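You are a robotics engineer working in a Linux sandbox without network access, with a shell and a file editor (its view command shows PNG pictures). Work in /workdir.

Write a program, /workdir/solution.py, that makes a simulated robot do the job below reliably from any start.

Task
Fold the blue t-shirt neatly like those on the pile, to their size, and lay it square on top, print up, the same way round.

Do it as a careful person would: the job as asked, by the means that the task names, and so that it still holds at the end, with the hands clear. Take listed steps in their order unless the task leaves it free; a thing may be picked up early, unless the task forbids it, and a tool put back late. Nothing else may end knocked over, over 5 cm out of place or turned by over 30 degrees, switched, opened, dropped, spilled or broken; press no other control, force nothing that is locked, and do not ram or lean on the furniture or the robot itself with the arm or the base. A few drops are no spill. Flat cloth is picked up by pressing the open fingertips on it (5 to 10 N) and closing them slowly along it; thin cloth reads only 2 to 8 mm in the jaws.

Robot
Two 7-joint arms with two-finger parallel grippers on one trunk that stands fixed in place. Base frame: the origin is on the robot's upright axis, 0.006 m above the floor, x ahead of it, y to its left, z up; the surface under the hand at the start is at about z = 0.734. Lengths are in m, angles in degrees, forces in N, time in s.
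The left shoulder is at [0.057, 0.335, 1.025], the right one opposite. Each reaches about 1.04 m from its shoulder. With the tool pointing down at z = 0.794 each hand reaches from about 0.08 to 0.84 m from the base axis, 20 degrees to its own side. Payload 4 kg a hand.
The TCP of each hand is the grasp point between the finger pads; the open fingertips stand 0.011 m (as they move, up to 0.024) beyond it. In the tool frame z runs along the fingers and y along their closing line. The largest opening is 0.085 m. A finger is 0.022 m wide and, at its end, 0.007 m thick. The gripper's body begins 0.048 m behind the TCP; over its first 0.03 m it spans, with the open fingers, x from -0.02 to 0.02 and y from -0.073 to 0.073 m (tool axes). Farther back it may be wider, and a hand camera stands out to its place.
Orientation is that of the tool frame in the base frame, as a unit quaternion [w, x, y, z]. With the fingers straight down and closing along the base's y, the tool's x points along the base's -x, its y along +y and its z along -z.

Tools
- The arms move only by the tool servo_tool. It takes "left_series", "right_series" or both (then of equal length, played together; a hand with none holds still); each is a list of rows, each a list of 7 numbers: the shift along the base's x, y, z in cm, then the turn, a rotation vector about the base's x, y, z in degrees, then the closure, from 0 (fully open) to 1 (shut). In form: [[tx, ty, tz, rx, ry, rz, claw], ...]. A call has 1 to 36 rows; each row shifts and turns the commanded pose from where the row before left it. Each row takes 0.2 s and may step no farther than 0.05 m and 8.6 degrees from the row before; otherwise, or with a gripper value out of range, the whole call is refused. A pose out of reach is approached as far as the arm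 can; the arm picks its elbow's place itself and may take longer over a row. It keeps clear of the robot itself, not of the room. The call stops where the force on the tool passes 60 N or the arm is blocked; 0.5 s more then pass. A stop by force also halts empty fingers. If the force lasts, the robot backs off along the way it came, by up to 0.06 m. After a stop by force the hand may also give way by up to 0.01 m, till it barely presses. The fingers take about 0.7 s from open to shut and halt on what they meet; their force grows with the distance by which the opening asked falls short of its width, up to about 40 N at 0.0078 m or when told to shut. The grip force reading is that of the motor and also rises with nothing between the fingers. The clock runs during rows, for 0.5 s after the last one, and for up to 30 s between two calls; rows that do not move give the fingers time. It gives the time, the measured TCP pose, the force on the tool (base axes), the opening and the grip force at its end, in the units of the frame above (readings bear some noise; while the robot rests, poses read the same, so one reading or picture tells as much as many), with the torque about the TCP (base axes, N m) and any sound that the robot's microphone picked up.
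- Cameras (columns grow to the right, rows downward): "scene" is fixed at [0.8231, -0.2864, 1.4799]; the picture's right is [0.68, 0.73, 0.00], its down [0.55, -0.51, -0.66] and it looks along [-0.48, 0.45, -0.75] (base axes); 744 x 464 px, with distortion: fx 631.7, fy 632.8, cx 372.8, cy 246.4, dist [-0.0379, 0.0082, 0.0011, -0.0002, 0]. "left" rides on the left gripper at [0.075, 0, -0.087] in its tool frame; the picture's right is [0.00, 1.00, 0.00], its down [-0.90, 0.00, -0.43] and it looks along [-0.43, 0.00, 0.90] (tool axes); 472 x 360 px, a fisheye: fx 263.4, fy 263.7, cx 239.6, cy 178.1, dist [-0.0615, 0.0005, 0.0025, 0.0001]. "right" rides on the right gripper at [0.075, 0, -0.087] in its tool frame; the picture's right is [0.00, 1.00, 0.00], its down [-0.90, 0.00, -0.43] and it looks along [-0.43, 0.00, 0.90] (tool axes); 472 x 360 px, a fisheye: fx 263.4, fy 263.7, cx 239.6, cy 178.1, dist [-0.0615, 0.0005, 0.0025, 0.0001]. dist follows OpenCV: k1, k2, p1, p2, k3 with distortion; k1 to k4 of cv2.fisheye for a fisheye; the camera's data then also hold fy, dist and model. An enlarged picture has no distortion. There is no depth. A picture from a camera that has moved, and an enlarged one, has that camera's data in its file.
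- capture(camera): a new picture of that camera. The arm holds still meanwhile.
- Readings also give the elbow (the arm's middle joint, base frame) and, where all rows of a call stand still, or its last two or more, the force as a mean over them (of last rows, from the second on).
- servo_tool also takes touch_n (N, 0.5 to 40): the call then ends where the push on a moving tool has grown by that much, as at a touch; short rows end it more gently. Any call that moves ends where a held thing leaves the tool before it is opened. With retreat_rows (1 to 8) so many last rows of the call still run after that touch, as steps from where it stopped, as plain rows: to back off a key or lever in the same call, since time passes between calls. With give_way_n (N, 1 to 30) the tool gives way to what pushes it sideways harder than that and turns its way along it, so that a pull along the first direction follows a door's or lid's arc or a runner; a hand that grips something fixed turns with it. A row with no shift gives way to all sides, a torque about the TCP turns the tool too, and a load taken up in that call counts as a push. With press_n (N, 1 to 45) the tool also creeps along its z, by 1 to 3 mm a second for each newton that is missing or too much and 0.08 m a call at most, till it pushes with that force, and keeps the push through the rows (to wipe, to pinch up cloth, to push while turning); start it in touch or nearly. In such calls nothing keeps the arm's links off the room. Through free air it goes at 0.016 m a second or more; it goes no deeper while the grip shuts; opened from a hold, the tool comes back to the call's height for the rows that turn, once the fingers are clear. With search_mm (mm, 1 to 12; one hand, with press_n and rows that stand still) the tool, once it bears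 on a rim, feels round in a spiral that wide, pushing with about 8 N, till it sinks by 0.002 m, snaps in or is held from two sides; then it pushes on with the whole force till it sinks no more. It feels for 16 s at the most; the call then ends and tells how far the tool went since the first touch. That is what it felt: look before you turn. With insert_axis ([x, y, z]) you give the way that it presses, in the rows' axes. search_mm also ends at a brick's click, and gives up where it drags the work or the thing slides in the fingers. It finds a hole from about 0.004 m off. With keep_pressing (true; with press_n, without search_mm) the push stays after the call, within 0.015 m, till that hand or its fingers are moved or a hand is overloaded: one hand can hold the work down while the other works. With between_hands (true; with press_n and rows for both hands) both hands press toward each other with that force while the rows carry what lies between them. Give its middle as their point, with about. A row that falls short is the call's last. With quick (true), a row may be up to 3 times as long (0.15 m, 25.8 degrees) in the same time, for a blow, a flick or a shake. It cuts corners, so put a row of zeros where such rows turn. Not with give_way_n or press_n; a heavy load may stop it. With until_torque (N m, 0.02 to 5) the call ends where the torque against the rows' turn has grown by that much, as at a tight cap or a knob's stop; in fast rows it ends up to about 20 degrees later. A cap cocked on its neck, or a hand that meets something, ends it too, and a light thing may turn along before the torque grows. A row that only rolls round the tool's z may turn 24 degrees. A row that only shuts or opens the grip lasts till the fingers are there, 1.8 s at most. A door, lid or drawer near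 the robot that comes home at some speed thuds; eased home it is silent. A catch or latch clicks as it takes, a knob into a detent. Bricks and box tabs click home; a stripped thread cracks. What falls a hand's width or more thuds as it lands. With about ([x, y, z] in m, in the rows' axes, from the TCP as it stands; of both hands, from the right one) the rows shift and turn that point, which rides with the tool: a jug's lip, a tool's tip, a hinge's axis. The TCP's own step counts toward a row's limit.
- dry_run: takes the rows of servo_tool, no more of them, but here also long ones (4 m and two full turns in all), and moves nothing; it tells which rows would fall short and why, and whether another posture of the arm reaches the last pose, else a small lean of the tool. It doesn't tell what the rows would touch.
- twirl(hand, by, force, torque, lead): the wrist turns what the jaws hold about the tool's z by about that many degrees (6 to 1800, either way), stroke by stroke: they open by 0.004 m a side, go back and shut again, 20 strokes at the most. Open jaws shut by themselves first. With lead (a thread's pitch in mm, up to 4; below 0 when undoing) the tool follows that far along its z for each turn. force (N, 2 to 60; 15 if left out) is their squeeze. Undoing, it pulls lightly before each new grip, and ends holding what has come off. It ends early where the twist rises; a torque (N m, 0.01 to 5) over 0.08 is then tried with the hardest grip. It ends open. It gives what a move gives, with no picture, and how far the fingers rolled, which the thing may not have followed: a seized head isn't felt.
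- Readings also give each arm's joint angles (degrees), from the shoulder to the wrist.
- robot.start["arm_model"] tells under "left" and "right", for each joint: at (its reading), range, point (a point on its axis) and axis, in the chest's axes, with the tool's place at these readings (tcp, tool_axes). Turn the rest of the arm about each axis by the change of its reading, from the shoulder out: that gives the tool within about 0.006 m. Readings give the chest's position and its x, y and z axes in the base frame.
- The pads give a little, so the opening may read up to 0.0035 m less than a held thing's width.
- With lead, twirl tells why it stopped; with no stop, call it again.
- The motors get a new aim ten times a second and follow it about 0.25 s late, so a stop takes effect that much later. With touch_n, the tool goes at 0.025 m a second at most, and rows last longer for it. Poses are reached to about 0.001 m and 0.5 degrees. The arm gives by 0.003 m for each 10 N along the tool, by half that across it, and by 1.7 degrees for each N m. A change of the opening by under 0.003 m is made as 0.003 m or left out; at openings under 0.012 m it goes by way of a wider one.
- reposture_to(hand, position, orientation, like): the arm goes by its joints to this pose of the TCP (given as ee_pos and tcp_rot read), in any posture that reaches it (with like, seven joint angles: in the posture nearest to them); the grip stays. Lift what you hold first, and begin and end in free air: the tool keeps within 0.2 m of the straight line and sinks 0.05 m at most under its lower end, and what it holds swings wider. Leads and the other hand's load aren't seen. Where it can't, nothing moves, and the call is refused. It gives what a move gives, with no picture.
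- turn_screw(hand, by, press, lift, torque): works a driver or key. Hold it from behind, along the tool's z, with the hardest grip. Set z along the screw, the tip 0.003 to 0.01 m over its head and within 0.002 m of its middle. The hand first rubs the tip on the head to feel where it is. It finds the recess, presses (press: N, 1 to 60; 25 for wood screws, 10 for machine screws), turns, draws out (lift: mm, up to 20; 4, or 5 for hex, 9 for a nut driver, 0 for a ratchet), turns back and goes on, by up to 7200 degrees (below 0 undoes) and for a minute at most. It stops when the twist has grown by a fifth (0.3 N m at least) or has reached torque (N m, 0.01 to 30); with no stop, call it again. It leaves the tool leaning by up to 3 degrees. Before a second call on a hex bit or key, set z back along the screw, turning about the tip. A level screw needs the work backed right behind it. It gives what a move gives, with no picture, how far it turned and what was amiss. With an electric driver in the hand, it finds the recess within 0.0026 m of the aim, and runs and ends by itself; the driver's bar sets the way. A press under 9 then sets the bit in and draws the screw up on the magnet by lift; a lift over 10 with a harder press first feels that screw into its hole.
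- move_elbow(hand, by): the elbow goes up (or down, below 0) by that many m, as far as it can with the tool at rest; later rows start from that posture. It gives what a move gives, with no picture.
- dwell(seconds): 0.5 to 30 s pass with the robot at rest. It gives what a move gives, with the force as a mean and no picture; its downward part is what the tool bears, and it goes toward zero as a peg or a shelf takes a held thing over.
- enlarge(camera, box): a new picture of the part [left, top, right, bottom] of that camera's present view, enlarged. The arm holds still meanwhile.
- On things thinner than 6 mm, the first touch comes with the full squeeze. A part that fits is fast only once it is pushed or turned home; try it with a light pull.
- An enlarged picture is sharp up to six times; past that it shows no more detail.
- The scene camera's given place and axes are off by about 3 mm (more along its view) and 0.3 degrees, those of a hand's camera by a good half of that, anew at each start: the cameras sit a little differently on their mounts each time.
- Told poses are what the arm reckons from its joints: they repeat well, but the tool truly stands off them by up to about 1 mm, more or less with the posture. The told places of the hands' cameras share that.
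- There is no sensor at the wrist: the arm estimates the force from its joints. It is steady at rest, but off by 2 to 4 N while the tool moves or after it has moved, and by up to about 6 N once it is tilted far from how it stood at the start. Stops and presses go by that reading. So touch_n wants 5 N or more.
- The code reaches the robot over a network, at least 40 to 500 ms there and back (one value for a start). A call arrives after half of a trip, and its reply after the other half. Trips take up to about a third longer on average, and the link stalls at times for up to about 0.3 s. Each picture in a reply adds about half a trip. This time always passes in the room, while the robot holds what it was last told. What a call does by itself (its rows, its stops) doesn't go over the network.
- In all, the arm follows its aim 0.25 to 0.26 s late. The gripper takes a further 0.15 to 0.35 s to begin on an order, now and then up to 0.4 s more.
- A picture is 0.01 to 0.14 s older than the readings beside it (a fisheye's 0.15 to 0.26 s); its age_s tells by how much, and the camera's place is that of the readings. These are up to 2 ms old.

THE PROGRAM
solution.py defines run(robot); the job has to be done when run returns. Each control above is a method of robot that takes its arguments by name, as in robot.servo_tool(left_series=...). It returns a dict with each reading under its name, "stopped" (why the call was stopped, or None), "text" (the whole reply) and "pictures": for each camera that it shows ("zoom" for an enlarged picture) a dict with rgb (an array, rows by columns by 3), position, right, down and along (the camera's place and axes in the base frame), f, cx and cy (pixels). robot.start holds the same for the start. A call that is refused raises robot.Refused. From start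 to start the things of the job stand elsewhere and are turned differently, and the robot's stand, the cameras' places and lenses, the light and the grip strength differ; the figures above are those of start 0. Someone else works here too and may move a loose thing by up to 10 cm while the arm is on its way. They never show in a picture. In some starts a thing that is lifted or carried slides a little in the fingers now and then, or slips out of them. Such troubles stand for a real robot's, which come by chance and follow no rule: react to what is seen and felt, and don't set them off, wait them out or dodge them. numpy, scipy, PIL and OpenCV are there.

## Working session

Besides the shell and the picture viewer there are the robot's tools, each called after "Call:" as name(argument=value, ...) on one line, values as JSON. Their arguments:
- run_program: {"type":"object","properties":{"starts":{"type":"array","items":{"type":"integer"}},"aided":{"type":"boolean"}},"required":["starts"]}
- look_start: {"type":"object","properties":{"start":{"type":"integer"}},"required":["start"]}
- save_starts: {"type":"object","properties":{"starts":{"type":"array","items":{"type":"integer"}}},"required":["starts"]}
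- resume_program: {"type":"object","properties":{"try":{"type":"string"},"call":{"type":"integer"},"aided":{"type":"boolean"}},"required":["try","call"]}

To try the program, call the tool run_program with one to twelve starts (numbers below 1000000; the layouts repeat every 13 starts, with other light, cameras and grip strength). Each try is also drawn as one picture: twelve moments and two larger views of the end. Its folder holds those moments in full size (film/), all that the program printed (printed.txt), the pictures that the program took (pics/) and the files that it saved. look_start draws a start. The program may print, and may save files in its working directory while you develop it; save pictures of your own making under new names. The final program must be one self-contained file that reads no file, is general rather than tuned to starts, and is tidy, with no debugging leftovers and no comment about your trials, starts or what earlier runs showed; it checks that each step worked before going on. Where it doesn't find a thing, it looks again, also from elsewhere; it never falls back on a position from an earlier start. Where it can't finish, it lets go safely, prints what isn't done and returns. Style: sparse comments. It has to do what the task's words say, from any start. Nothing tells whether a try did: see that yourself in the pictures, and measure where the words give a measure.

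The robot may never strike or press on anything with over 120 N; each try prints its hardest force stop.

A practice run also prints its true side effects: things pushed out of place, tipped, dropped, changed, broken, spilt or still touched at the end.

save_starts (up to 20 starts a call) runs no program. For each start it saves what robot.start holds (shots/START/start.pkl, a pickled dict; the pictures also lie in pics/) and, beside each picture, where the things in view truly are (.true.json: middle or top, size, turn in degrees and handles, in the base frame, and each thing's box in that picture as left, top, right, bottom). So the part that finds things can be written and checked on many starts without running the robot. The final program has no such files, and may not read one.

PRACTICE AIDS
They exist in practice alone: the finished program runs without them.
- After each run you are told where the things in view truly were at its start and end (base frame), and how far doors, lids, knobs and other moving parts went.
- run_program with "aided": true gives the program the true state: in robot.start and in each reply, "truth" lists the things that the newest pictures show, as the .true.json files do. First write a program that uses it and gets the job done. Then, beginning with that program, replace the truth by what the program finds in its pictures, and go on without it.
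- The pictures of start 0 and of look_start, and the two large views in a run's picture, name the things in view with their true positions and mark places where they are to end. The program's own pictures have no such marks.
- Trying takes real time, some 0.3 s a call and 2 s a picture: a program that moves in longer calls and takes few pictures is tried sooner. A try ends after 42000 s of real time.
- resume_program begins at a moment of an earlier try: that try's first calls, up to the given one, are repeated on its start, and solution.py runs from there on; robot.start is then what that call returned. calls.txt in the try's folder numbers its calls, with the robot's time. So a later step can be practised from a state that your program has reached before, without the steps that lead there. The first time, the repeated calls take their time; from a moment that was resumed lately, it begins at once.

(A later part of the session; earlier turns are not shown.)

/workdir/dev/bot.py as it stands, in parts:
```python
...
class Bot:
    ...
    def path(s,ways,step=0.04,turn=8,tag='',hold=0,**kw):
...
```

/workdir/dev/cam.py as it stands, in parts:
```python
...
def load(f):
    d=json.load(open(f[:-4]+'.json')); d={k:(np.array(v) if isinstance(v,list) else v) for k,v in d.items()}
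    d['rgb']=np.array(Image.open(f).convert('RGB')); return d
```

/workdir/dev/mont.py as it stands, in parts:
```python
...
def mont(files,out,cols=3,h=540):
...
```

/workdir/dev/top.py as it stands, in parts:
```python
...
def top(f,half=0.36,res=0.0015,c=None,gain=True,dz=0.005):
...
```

View /workdir/v/m.png

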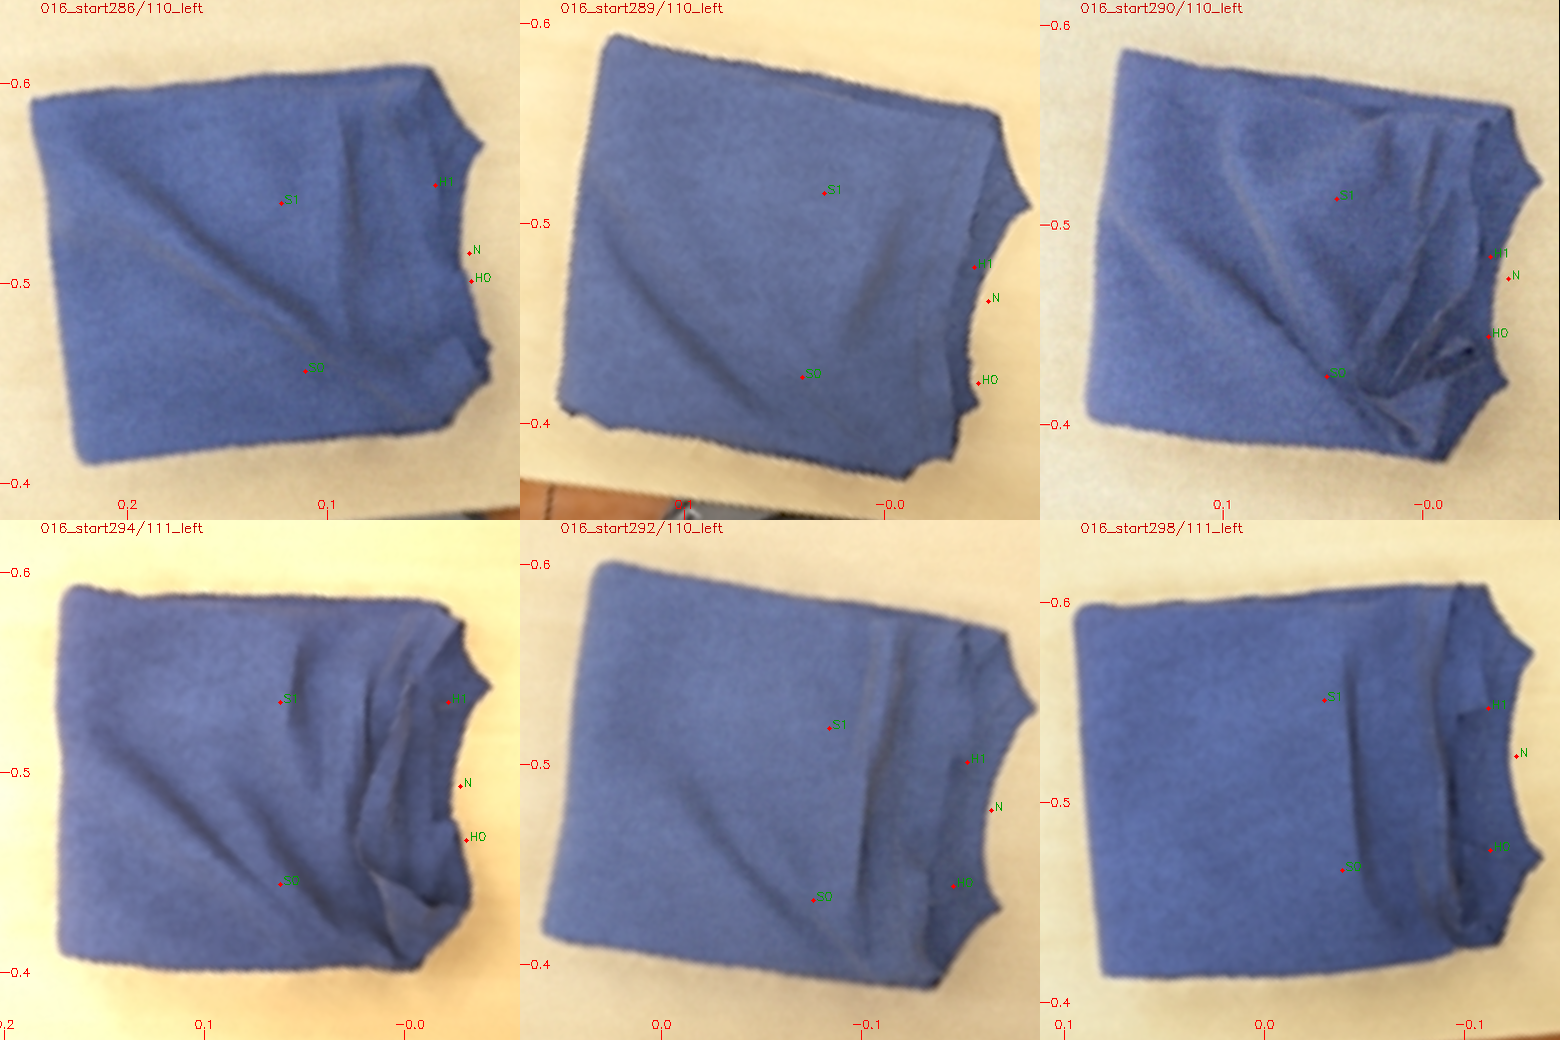

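```bash
cd /workdir && for s in 292 294 296; do awk '/^parcel/{p=1} p' runs/016_start$s/log.txt | cut -c1-230; done; python3 - <<'EOF'
import sys,glob,json; sys.path.insert(0,'dev')
from top import top; from mont import mont
ims=[]
for s in (287,291,292,295,296,298):
    fs=sorted(glob.glob(f'runs/016_start{s}/caps/*right.png'))
    t=[t for t in json.loads(json.load(open(fs[-1][:-4]+'.json'))['truth']) if 'neck' in t][0]
    ims.append(top(fs[-1],0.155,0.31/520,dz=0.045,c=t['middle'][:2]))
mont(ims,'v/m.png',3,520)
EOF
```

```text
parcel [-0. -0.] -0.4 [0.23  0.19  0.919]
#111 stack/step_aside/travel t=287.5 real=2425 L[0.55  0.551 1.252] F[ 0 -2  0] w85.2 g0 q32,39 R[ 0.549 -0.35   1.251] F[-1  2  1] w85.2 g0 q-7,9 e-0.35 
#112 stack/locate_pile/look/travel t=289.3 real=2427 L[0.55  0.55  1.251] F[ 0 -2  0] w85.2 g0 q32,39 R[ 0.461 -0.368  1.059] F[-2  2  0] w85.2 g0 q-8,0 e-0.34 
#113 stack/locate_pile/look t=290.4 real=2428 e-0.34 
#114 cap right stack/locate_pile/look/view ([[0.439, -0.146, 0.74], [0.501, -0.153, 0.742], [0.432, -0.076, 0.743], [0.518, -0.084, 0.747]], [0.477, -0.165, 0.735], 0.28)
pile [ 0.037  0.517 -0.374  2.848  0.225  0.182]
#115 stack/park/travel t=293.5 real=2431 L[0.491 0.082 1.272] F[-2 -2 -1] w85.2 g0 q7,-32 R[ 0.498 -0.249  1.271] F[-2  4  1] w85.2 g0 q-17,-15 e-0.34 
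stack 0 20 
 left 157(10,2) 157(11,9) 157(9,3) 157(9,-2) 158(8,-6) 131(7,-5) 105(9,-6) 78(13,-11) 78(14,-9) 78(12,-10) 77(14,-13) 77(16,-15) 77(18,-15) 76(24,-18) 75(28,-20) 
 right 183(-3,13) 183(-2,12) 183(-3,8) 183(-4,6) 183(-4,3) 156(-4,1) 130(-7,-0) 103(-13,1) 104(-9,0) 104(-11,-0) 103(-14,-1) 103(-17,-1) 103(-18,-2) 103(-15,-1) 104(-11,-1)
#116 stack/pinch/travel t=296.4 real=2435 L[ 0.396 -0.145  0.9  ] F[ 0 -2  2] w56.0 g0 q0,-42 R[ 0.552 -0.173  0.9  ] F[-2  1  1] w56.0 g0 q-19,-10 e-0.34 
#117 stack/pinch/close_on t=298.1 real=2455 L[ 0.397 -0.147  0.764] F[-2  0  1] w56.0 g0 q3,-47 R[ 0.552 -0.173  0.763] F[-1  4  1] w56.0 g0 q-17,-9 e-0.33 
#118 stack/pinch/close_on t=299.4 real=2508 L[ 0.396 -0.149  0.76 ] F[-2 -1  3] w56.4 g1 q3,-47 R[ 0.553 -0.173  0.76 ] F[0 2 3] w56.0 g0 q-17,-9 e-0.33 
#119 stack/pinch/close_on t=301.7 real=2651 L[ 0.407 -0.125  0.764] F[-4 -3 10] w4.4 g15 q3,-46 R[ 0.553 -0.143  0.763] F[-2  2 13] w7.6 g22 q-16,-12 e-0.32 
pinch 0 l off -0.5 lean 6 w 4.4 r off -0.5 lean -2 w 7.6
#120 stack/pinch t=304.0 real=2799 L[ 0.401 -0.133  0.798] F[ 0 -1  2] w25.2 g0 q3,-45 e-0.32 
#121 stack/pinch/close_on t=305.2 real=2868 L[ 0.396 -0.146  0.76 ] F[-3 -1  6] w61.6 g1 q3,-47 e-0.32 
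#122 stack/pinch/close_on t=306.6 real=2951 L[ 0.396 -0.148  0.759] F[-3 -1  8] w62.8 g2 q3,-47 e-0.32 
#123 stack/pinch/close_on t=308.4 real=3075 L[ 0.41  -0.121  0.764] F[ 0 -3 15] w5.6 g17 q4,-46 e-0.32 
pinch 0.005 l off -1.5 lean 6 w 5.6
#124 stack/follow t=314.3 real=3412 L[ 0.373 -0.302  1.027] F[ 1 -3 -2] w4.0 g24 q-18,28 R[ 0.39  -0.452  1.029] F[-2  2  1] w6.8 g20 q14,-56 e-0.35 
#125 stack/follow t=317.7 real=3618 L[ 0.577 -0.293  0.812] F[ 1 -2  1] w4.0 g25 q-17,41 R[ 0.6   -0.441  0.809] F[-3  2  7] w7.2 g21 q11,-63 e-0.37 
#126 stack/release t=319.9 real=3739 L[ 0.629 -0.289  0.816] F[ 2 -1 -2] w26.8 g0 q-15,43 R[ 0.652 -0.438  0.809] F[-1  3  0] w27.2 g0 q11,-64 e-0.37 
#127 stack/release t=321.5 real=3771 L[ 0.628 -0.288  0.944] F[ 2 -1  0] w30.0 g0 q-15,44 R[ 0.65  -0.438  0.946] F[-1  2  2] w30.4 g0 q11,-64 e-0.37 
#128 stack/park/travel t=324.7 real=3774 L[0.49  0.081 1.271] F[-2  0  1] w84.8 g0 q4,-34 R[ 0.499 -0.25   1.268] F[-1  1 -1] w85.2 g0 q-7,-14 e-0.33 
#129 stack/step_aside/travel t=327.5 real=3777 L[0.552 0.548 1.252] F[ 1 -2  0] w84.8 g0 q25,37 R[ 0.5   -0.251  1.267] F[-2  2  0] w85.2 g0 q-7,-14 e-0.33 
#130 look/travel t=330.1 real=3779 L[0.551 0.55  1.252] F[-1 -1  0] w84.8 g0 q25,37 R[ 0.462 -0.368  1.081] F[-1  1  2] w85.2 g0 q2,1 e-0.34 
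#131 look t=331.1 real=3779 e-0.34 
#132 cap right look/view ([[0.617, -0.34, 0.786], [0.611, -0.39, 0.784], [0.525, -0.317, 0.785], [0.52, -0.4, 0.787]], [0.616, -0.368, 0.786], 0.27)
#133 park/travel t=334.1 real=3783 L[0.489 0.083 1.27 ] F[ 0 -3  1] w84.8 g0 q0,-34 R[ 0.5   -0.251  1.268] F[-2  3  0] w85.2 g0 q-7,-14 e-0.33 
#134 cap left view ([[0.617, -0.34, 0.786], [0.611, -0.39, 0.784], [0.525, -0.317, 0.785], [0.52, -0.4, 0.787]], [0.616, -0.368, 0.786], 0.27)
#135 cap scene view ([[0.617, -0.34, 0.786], [0.611, -0.39, 0.784], [0.525, -0.317, 0.785], [0.52, -0.4, 0.787]], [0.616, -0.368, 0.786], 0.27)
parcel [ 0.005 -0.001] 2.5 [0.217 0.187 0.904]
#112 stack/step_aside/travel t=308.0 real=2976 L[0.551 0.55  1.25 ] F[-1 -2 -2] w85.1 g0 q32,39 R[ 0.55  -0.35   1.251] F[-2 -3  0] w84.9 g0 q-3,10 e-0.35 
#113 stack/locate_pile/look/travel t=310.7 real=2979 L[0.55  0.549 1.25 ] F[-1 -1 -3] w85.1 g0 q32,39 R[ 0.56  -0.245  1.075] F[-1 -1  0] w84.9 g0 q-8,-2 e-0.33 
#114 stack/locate_pile/look t=311.9 real=2979 e-0.33 
#115 cap right stack/locate_pile/look/view ([[0.466, -0.031, 0.755], [0.535, -0.022, 0.768], [0.444, 0.062, 0.759], [0.535, 0.062, 0.761]], [0.493, -0.028, 0.75], 0.26)
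pile [ 0.037  0.614 -0.235 10.796  0.224  0.183]
#116 stack/park/travel t=315.4 real=2983 L[0.491 0.153 1.27 ] F[-1  2  0] w85.1 g0 q9,-25 R[ 0.5   -0.179  1.271] F[-1 -2 -1] w84.9 g0 q-11,-26 e-0.32 
stack 0 16 
 left 177(9,0) 177(9,8) 177(9,3) 177(9,2) 178(9,4) 151(9,0) 125(9,-3) 98(10,-5) 98(11,-5) 98(9,-6) 98(10,-6) 98(13,-7) 98(14,-6) 97(22,-7) 96(27,-8) 
 right 180(-3,9) 180(-3,8) 180(-3,8) 180(-3,9) 180(-2,12) 153(-1,7) 127(-1,5) 101(-1,4) 101(0,4) 101(-4,2) 101(-8,1) 101(-10,1) 101(-8,1) 101(0,3) 101(6,3)
#117 stack/pinch/travel t=317.8 real=2985 L[ 0.415 -0.018  0.912] F[ 0  0 -1] w55.9 g0 q3,-48 R[ 0.569 -0.024  0.913] F[-2 -3  0] w56.4 g0 q-15,-31 e-0.24 
#118 stack/pinch/close_on t=320.3 real=3043 L[ 0.416 -0.022  0.776] F[ 0  2 -1] w56.4 g0 q7,-55 R[ 0.569 -0.025  0.776] F[-1 -3  0] w56.4 g0 q-13,-30 e-0.22 
#119 stack/pinch/close_on t=321.9 real=3121 L[ 0.417 -0.023  0.773] F[-1  2  8] w57.3 g3 q6,-55 R[ 0.569 -0.024  0.773] F[-2 -3  6] w56.8 g1 q-13,-30 e-0.22 
#120 stack/pinch/close_on t=325.2 real=3325 L[0.418 0.006 0.779] F[-3  4 17] w7.1 g6 q8,-55 R[0.572 0.003 0.778] F[-1 -5 12] w7.1 g26 q-13,-31 e-0.20 
pinch 0 l off -0.8 lean 8 w 7.1 r off -0.0 lean -3 w 7.1
#121 stack/follow t=330.4 real=3579 L[ 0.47  -0.183  1.026] F[ 1  2 -1] w6.0 g3 q-14,23 R[ 0.503 -0.334  1.026] F[-2 -2 -1] w5.5 g21 q9,-71 e-0.33 
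#122 stack/follow t=334.1 real=3804 L[ 0.657 -0.148  0.825] F[0 0 1] w6.4 g4 q-12,35 R[ 0.695 -0.296  0.827] F[-4 -2  6] w6.4 g22 q8,-78 e-0.31 
#123 stack/release t=336.4 real=3927 L[ 0.708 -0.136  0.83 ] F[-1  0  0] w27.1 g0 q-10,36 R[ 0.746 -0.285  0.824] F[-2 -2  0] w27.1 g0 q7,-78 e-0.31 
#124 stack/release t=338.4 real=3965 L[ 0.706 -0.136  0.961] F[-1  1  0] w30.4 g0 q-9,37 R[ 0.743 -0.286  0.965] F[-1 -2 -1] w30.4 g0 q8,-78 e-0.31 
#125 stack/park/travel t=341.6 real=3968 L[0.489 0.153 1.27 ] F[ 0  2 -1] w85.1 g0 q5,-26 R[ 0.5   -0.177  1.27 ] F[-1 -2 -1] w85.1 g0 q-7,-25 e-0.32 
#126 stack/step_aside/travel t=344.6 real=3970 L[0.551 0.549 1.251] F[ 0  0 -1] w85.1 g0 q26,38 R[ 0.5   -0.178  1.27 ] F[-1 -2  1] w85.1 g0 q-7,-25 e-0.32 
#127 look/travel t=347.3 real=3973 L[0.55  0.551 1.25 ] F[-1  0  0] w85.1 g0 q26,38 R[ 0.56  -0.243  1.098] F[ 0 -3  0] w85.1 g0 q-4,-1 e-0.32 
#128 look t=348.5 real=3974 e-0.32 
#129 cap right look/view ([[0.694, -0.188, 0.81], [0.721, -0.245, 0.803], [0.598, -0.193, 0.81], [0.609, -0.284, 0.816]], [0.657, -0.31, 0.813], 0.28)
#130 park/travel t=351.8 real=3977 L[0.49  0.154 1.27 ] F[ 0  1 -1] w85.1 g0 q3,-26 R[ 0.501 -0.177  1.269] F[-1 -2  0] w85.1 g0 q-7,-25 e-0.32 
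#131 cap left view ([[0.694, -0.188, 0.81], [0.721, -0.245, 0.803], [0.598, -0.193, 0.81], [0.609, -0.284, 0.816]], [0.657, -0.31, 0.813], 0.28)
#132 cap scene view ([[0.694, -0.188, 0.81], [0.721, -0.245, 0.803], [0.598, -0.193, 0.81], [0.609, -0.284, 0.816]], [0.657, -0.31, 0.813], 0.28)
parcel [0.001 0.001] 0.5 [0.229 0.193 0.907]
#110 stack/step_aside/travel t=280.7 real=2364 L[0.55  0.549 1.249] F[ 1  0 -2] w85.3 g0 q30,39 R[ 0.55 -0.35  1.25] F[ 1 -1 -1] w84.8 g0 q17,13 e-0.33 
#111 stack/locate_pile/look/travel t=283.2 real=2366 L[0.55  0.55  1.249] F[ 0  0 -2] w85.3 g0 q30,40 R[ 0.595 -0.651  1.067] F[ 0 -1  0] w84.8 g0 q28,11 e-0.41 
#112 stack/locate_pile/look t=284.3 real=2367 e-0.41 
#113 cap right stack/locate_pile/look/view ([[0.444, -0.168, 0.749], [0.517, -0.162, 0.751], [0.446, -0.091, 0.752], [0.529, -0.081, 0.751]], [0.503, -0.177, 0.743], 0.28)
pile [ 0.036  0.642 -0.68  27.867  0.227  0.187]
#114 stack/park/travel t=287.5 real=2370 L[0.491 0.081 1.269] F[ 1  0 -2] w85.3 g0 q3,-35 R[ 0.501 -0.251  1.269] F[-1 -1 -2] w84.8 g0 q11,-13 e-0.32 
stack 0.12 144 
 left 167(30,4) 166(33,5) 168(29,1) 169(28,-3) 170(25,-7) 151(22,-19) 134(18,-33) 116(21,-58) 115(19,-55) 115(19,-54) 113(21,-53) 110(25,-52) 104(30,-47) 99(37,-44) 95(42,-44) 
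 right 176(2,9) 176(2,12) 176(2,7) 176(2,4) 176(2,2) 156(2,1) 137(2,0) 117(2,-0) 117(3,-0) 117(-1,-2) 117(-4,-4) 117(-5,-6) 117(-4,-5) 117(3,-4) 117(10,-4)
#115 stack/pinch/travel t=290.8 real=2374 L[ 0.405 -0.163  0.902] F[ 1  0 -2] w56.8 g0 q3,-75 R[ 0.574 -0.175  0.906] F[-1 -1 -1] w56.8 g0 q9,-5 e-0.27 
#116 stack/pinch/close_on t=293.1 real=2404 L[ 0.404 -0.166  0.771] F[ 1  0 -3] w56.8 g0 q9,-88 R[ 0.574 -0.176  0.77 ] F[ 1 -1  0] w56.8 g0 q3,3 e-0.27 
#117 stack/pinch/close_on t=294.5 real=2448 L[ 0.404 -0.169  0.768] F[2 0 4] w58.0 g2 q9,-89 R[ 0.574 -0.177  0.767] F[-1 -2  6] w57.6 g2 q3,3 e-0.27 
#118 stack/pinch/close_on t=297.1 real=2586 L[ 0.41  -0.141  0.77 ] F[-2 -3 12] w2.0 g23 q11,-90 R[ 0.578 -0.148  0.77 ] F[-1 -3 12] w8.8 g12 q3,1 e-0.26 
pinch 0 l off -2.7 lean 31 w 2.0 r off -1.0 lean 2 w 8.8
#119 stack/pinch t=299.1 real=2704 L[ 0.407 -0.146  0.805] F[ 1  0 -3] w25.2 g0 q9,-86 e-0.26 
#120 stack/pinch/close_on t=300.3 real=2776 L[ 0.404 -0.16   0.769] F[0 0 3] w61.6 g1 q10,-88 e-0.26 
#121 stack/pinch/close_on t=301.7 real=2859 L[ 0.404 -0.163  0.767] F[ 0 -1  7] w62.8 g2 q10,-89 e-0.26 
#122 stack/pinch/close_on t=303.4 real=2984 L[ 0.411 -0.136  0.769] F[-2 -4 13] w3.6 g24 q12,-89 e-0.26 
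pinch 0.005 l off -2.9 lean 31 w 3.6
#123 stack/pinch t=305.0 real=3080 L[ 0.408 -0.146  0.805] F[ 1  0 -3] w25.6 g0 q9,-84 e-0.26 
#124 stack/pinch/close_on t=306.7 real=3173 L[ 0.406 -0.158  0.768] F[0 0 2] w67.2 g0 q10,-87 e-0.26 
#125 stack/pinch/close_on t=308.0 real=3251 L[ 0.406 -0.161  0.766] F[ 2 -2  6] w68.4 g2 q11,-88 e-0.26 
#126 stack/pinch/close_on t=309.8 real=3360 L[ 0.409 -0.133  0.768] F[-3 -7 13] w3.2 g24 q13,-90 e-0.26 
pinch 0.01 l off -3.9 lean 31 w 3.2
#127 stack/follow t=316.5 real=3749 L[ 0.422 -0.545  1.017] F[ 2  0 -2] w2.7 g24 q-18,-16 R[ 0.5   -0.705  1.033] F[ 0 -1 -1] w6.4 g20 q33,-9 e-0.46 
#128 stack/follow t=319.9 real=3945 L[ 0.601 -0.457  0.814] F[ 3  0 -2] w2.4 g24 q-15,2 R[ 0.686 -0.607  0.818] F[ 0 -1  4] w6.4 g20 q31,-33 e-0.42 
#129 stack/release t=322.7 real=4078 L[ 0.648 -0.432  0.822] F[ 1  0 -2] w27.6 g0 q-8,3 R[ 0.731 -0.581  0.814] F[ 1 -1 -2] w27.6 g0 q29,-35 e-0.41 
#130 stack/release t=324.4 real=4111 L[ 0.645 -0.432  0.944] F[ 2  0 -1] w30.4 g0 q-3,2 R[ 0.729 -0.582  0.956] F[-2 -1 -2] w30.4 g0 q28,-34 e-0.41 
#131 stack/park/travel t=328.3 real=4115 L[0.49  0.079 1.27 ] F[ 1  0 -3] w84.8 g0 q4,-35 R[ 0.501 -0.251  1.269] F[-1 -1 -1] w84.8 g0 q14,-13 e-0.33 
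#132 stack/step_aside/travel t=330.4 real=4117 L[0.55  0.551 1.25 ] F[ 1  2 -3] w84.8 g0 q27,38 R[ 0.501 -0.251  1.269] F[-1 -1 -2] w84.8 g0 q14,-13 e-0.33 
#133 stack/look/travel t=333.0 real=4119 L[0.55  0.55  1.252] F[ 1  1 -2] w84.8 g0 q27,38 R[ 0.596 -0.651  1.089] F[-1 -1 -2] w84.8 g0 q32,11 e-0.41 
#134 stack/look t=334.1 real=4119 e-0.41 
#135 cap right stack/look/view ([[0.68, -0.506, 0.753], [0.682, -0.544, 0.788], [0.588, -0.53, 0.75], [0.585, -0.6, 0.789]], [0.677, -0.54, 0.782], 0.25)
#136 stack/slide/pinch/travel t=336.8 real=4123 L[0.55  0.55  1.252] F[ 0  1 -2] w84.8 g0 q27,38 R[ 0.632 -0.663  0.942] F[ 0 -2  0] w50.8 g0 q16,63 e-0.52 
#137 stack/slide/pinch/close_on t=338.4 real=4152 R[ 0.633 -0.663  0.808] F[-2  0  5] w51.6 g1 q17,67 e-0.52 
#138 stack/slide/pinch/close_on t=339.7 real=4208 R[ 0.633 -0.663  0.807] F[-2  1  6] w51.6 g1 q17,67 e-0.52 
#139 stack/slide/pinch/close_on t=341.5 real=4293 R[ 0.622 -0.644  0.813] F[ 2 -6 10] w3.6 g24 q16,67 e-0.50 
pinch 0 r off 4.5 lean 2 w 3.6
#140 stack/slide/pinch t=343.1 real=4362 R[ 0.625 -0.651  0.84 ] F[ 0  0 -1] w25.6 g0 q16,66 e-0.51 
#141 stack/slide/pinch/close_on t=344.2 real=4393 R[ 0.631 -0.661  0.806] F[ 0 -1  2] w56.8 g1 q16,67 e-0.52 
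#142 stack/slide/pinch/close_on t=345.6 real=4438 R[ 0.632 -0.661  0.804] F[ 0 -1  7] w57.2 g1 q16,67 e-0.52 
#143 stack/slide/pinch/close_on t=347.4 real=4499 R[ 0.62  -0.64   0.812] F[ 2 -4 16] w5.6 g24 q16,67 e-0.50 
pinch 0.005 r off 1.6 lean 2 w 5.6
#144 stack/slide/follow t=349.8 real=4550 R[ 0.673 -0.736  0.815] F[-2  4  9] w5.2 g24 q21,67 e-0.52 
#145 stack/slide/release t=351.5 real=4582 R[ 0.692 -0.78   0.815] F[ 0 -1  0] w29.1 g0 q22,68 e-0.52 
#146 stack/slide/release t=352.7 real=4596 R[ 0.691 -0.779  0.949] F[ 0 -1 -2] w29.1 g0 q23,67 e-0.49 
#147 look/travel t=354.5 real=4599 L[0.55  0.55  1.252] F[ 0  1 -3] w84.8 g0 q27,38 R[ 0.594 -0.653  1.09 ] F[ 0 -1 -2] w84.8 g0 q34,12 e-0.40 
#148 look t=355.5 real=4600 e-0.40 
#149 cap right look/view ([[0.729, -0.596, 0.795], [0.75, -0.667, 0.793], [0.65, -0.634, 0.789], [0.653, -0.722, 0.794]], [0.746, -0.665, 0.794], 0.29)
#150 park/travel t=358.5 real=4603 L[0.491 0.082 1.272] F[ 1  0 -2] w84.8 g0 q0,-36 R[ 0.5   -0.251  1.269] F[-2 -2 -1] w84.8 g0 q15,-13 e-0.33 
#151 cap left view ([[0.729, -0.596, 0.795], [0.75, -0.667, 0.793], [0.65, -0.634, 0.789], [0.653, -0.722, 0.794]], [0.746, -0.665, 0.794], 0.29)
#152 cap scene view ([[0.729, -0.596, 0.795], [0.75, -0.667, 0.793], [0.65, -0.634, 0.789], [0.653, -0.722, 0.794]], [0.746, -0.665, 0.794], 0.29)Traceback (most recent call last):
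  File "<stdin>", line 7, in <module>
KeyError: 'middle'
```

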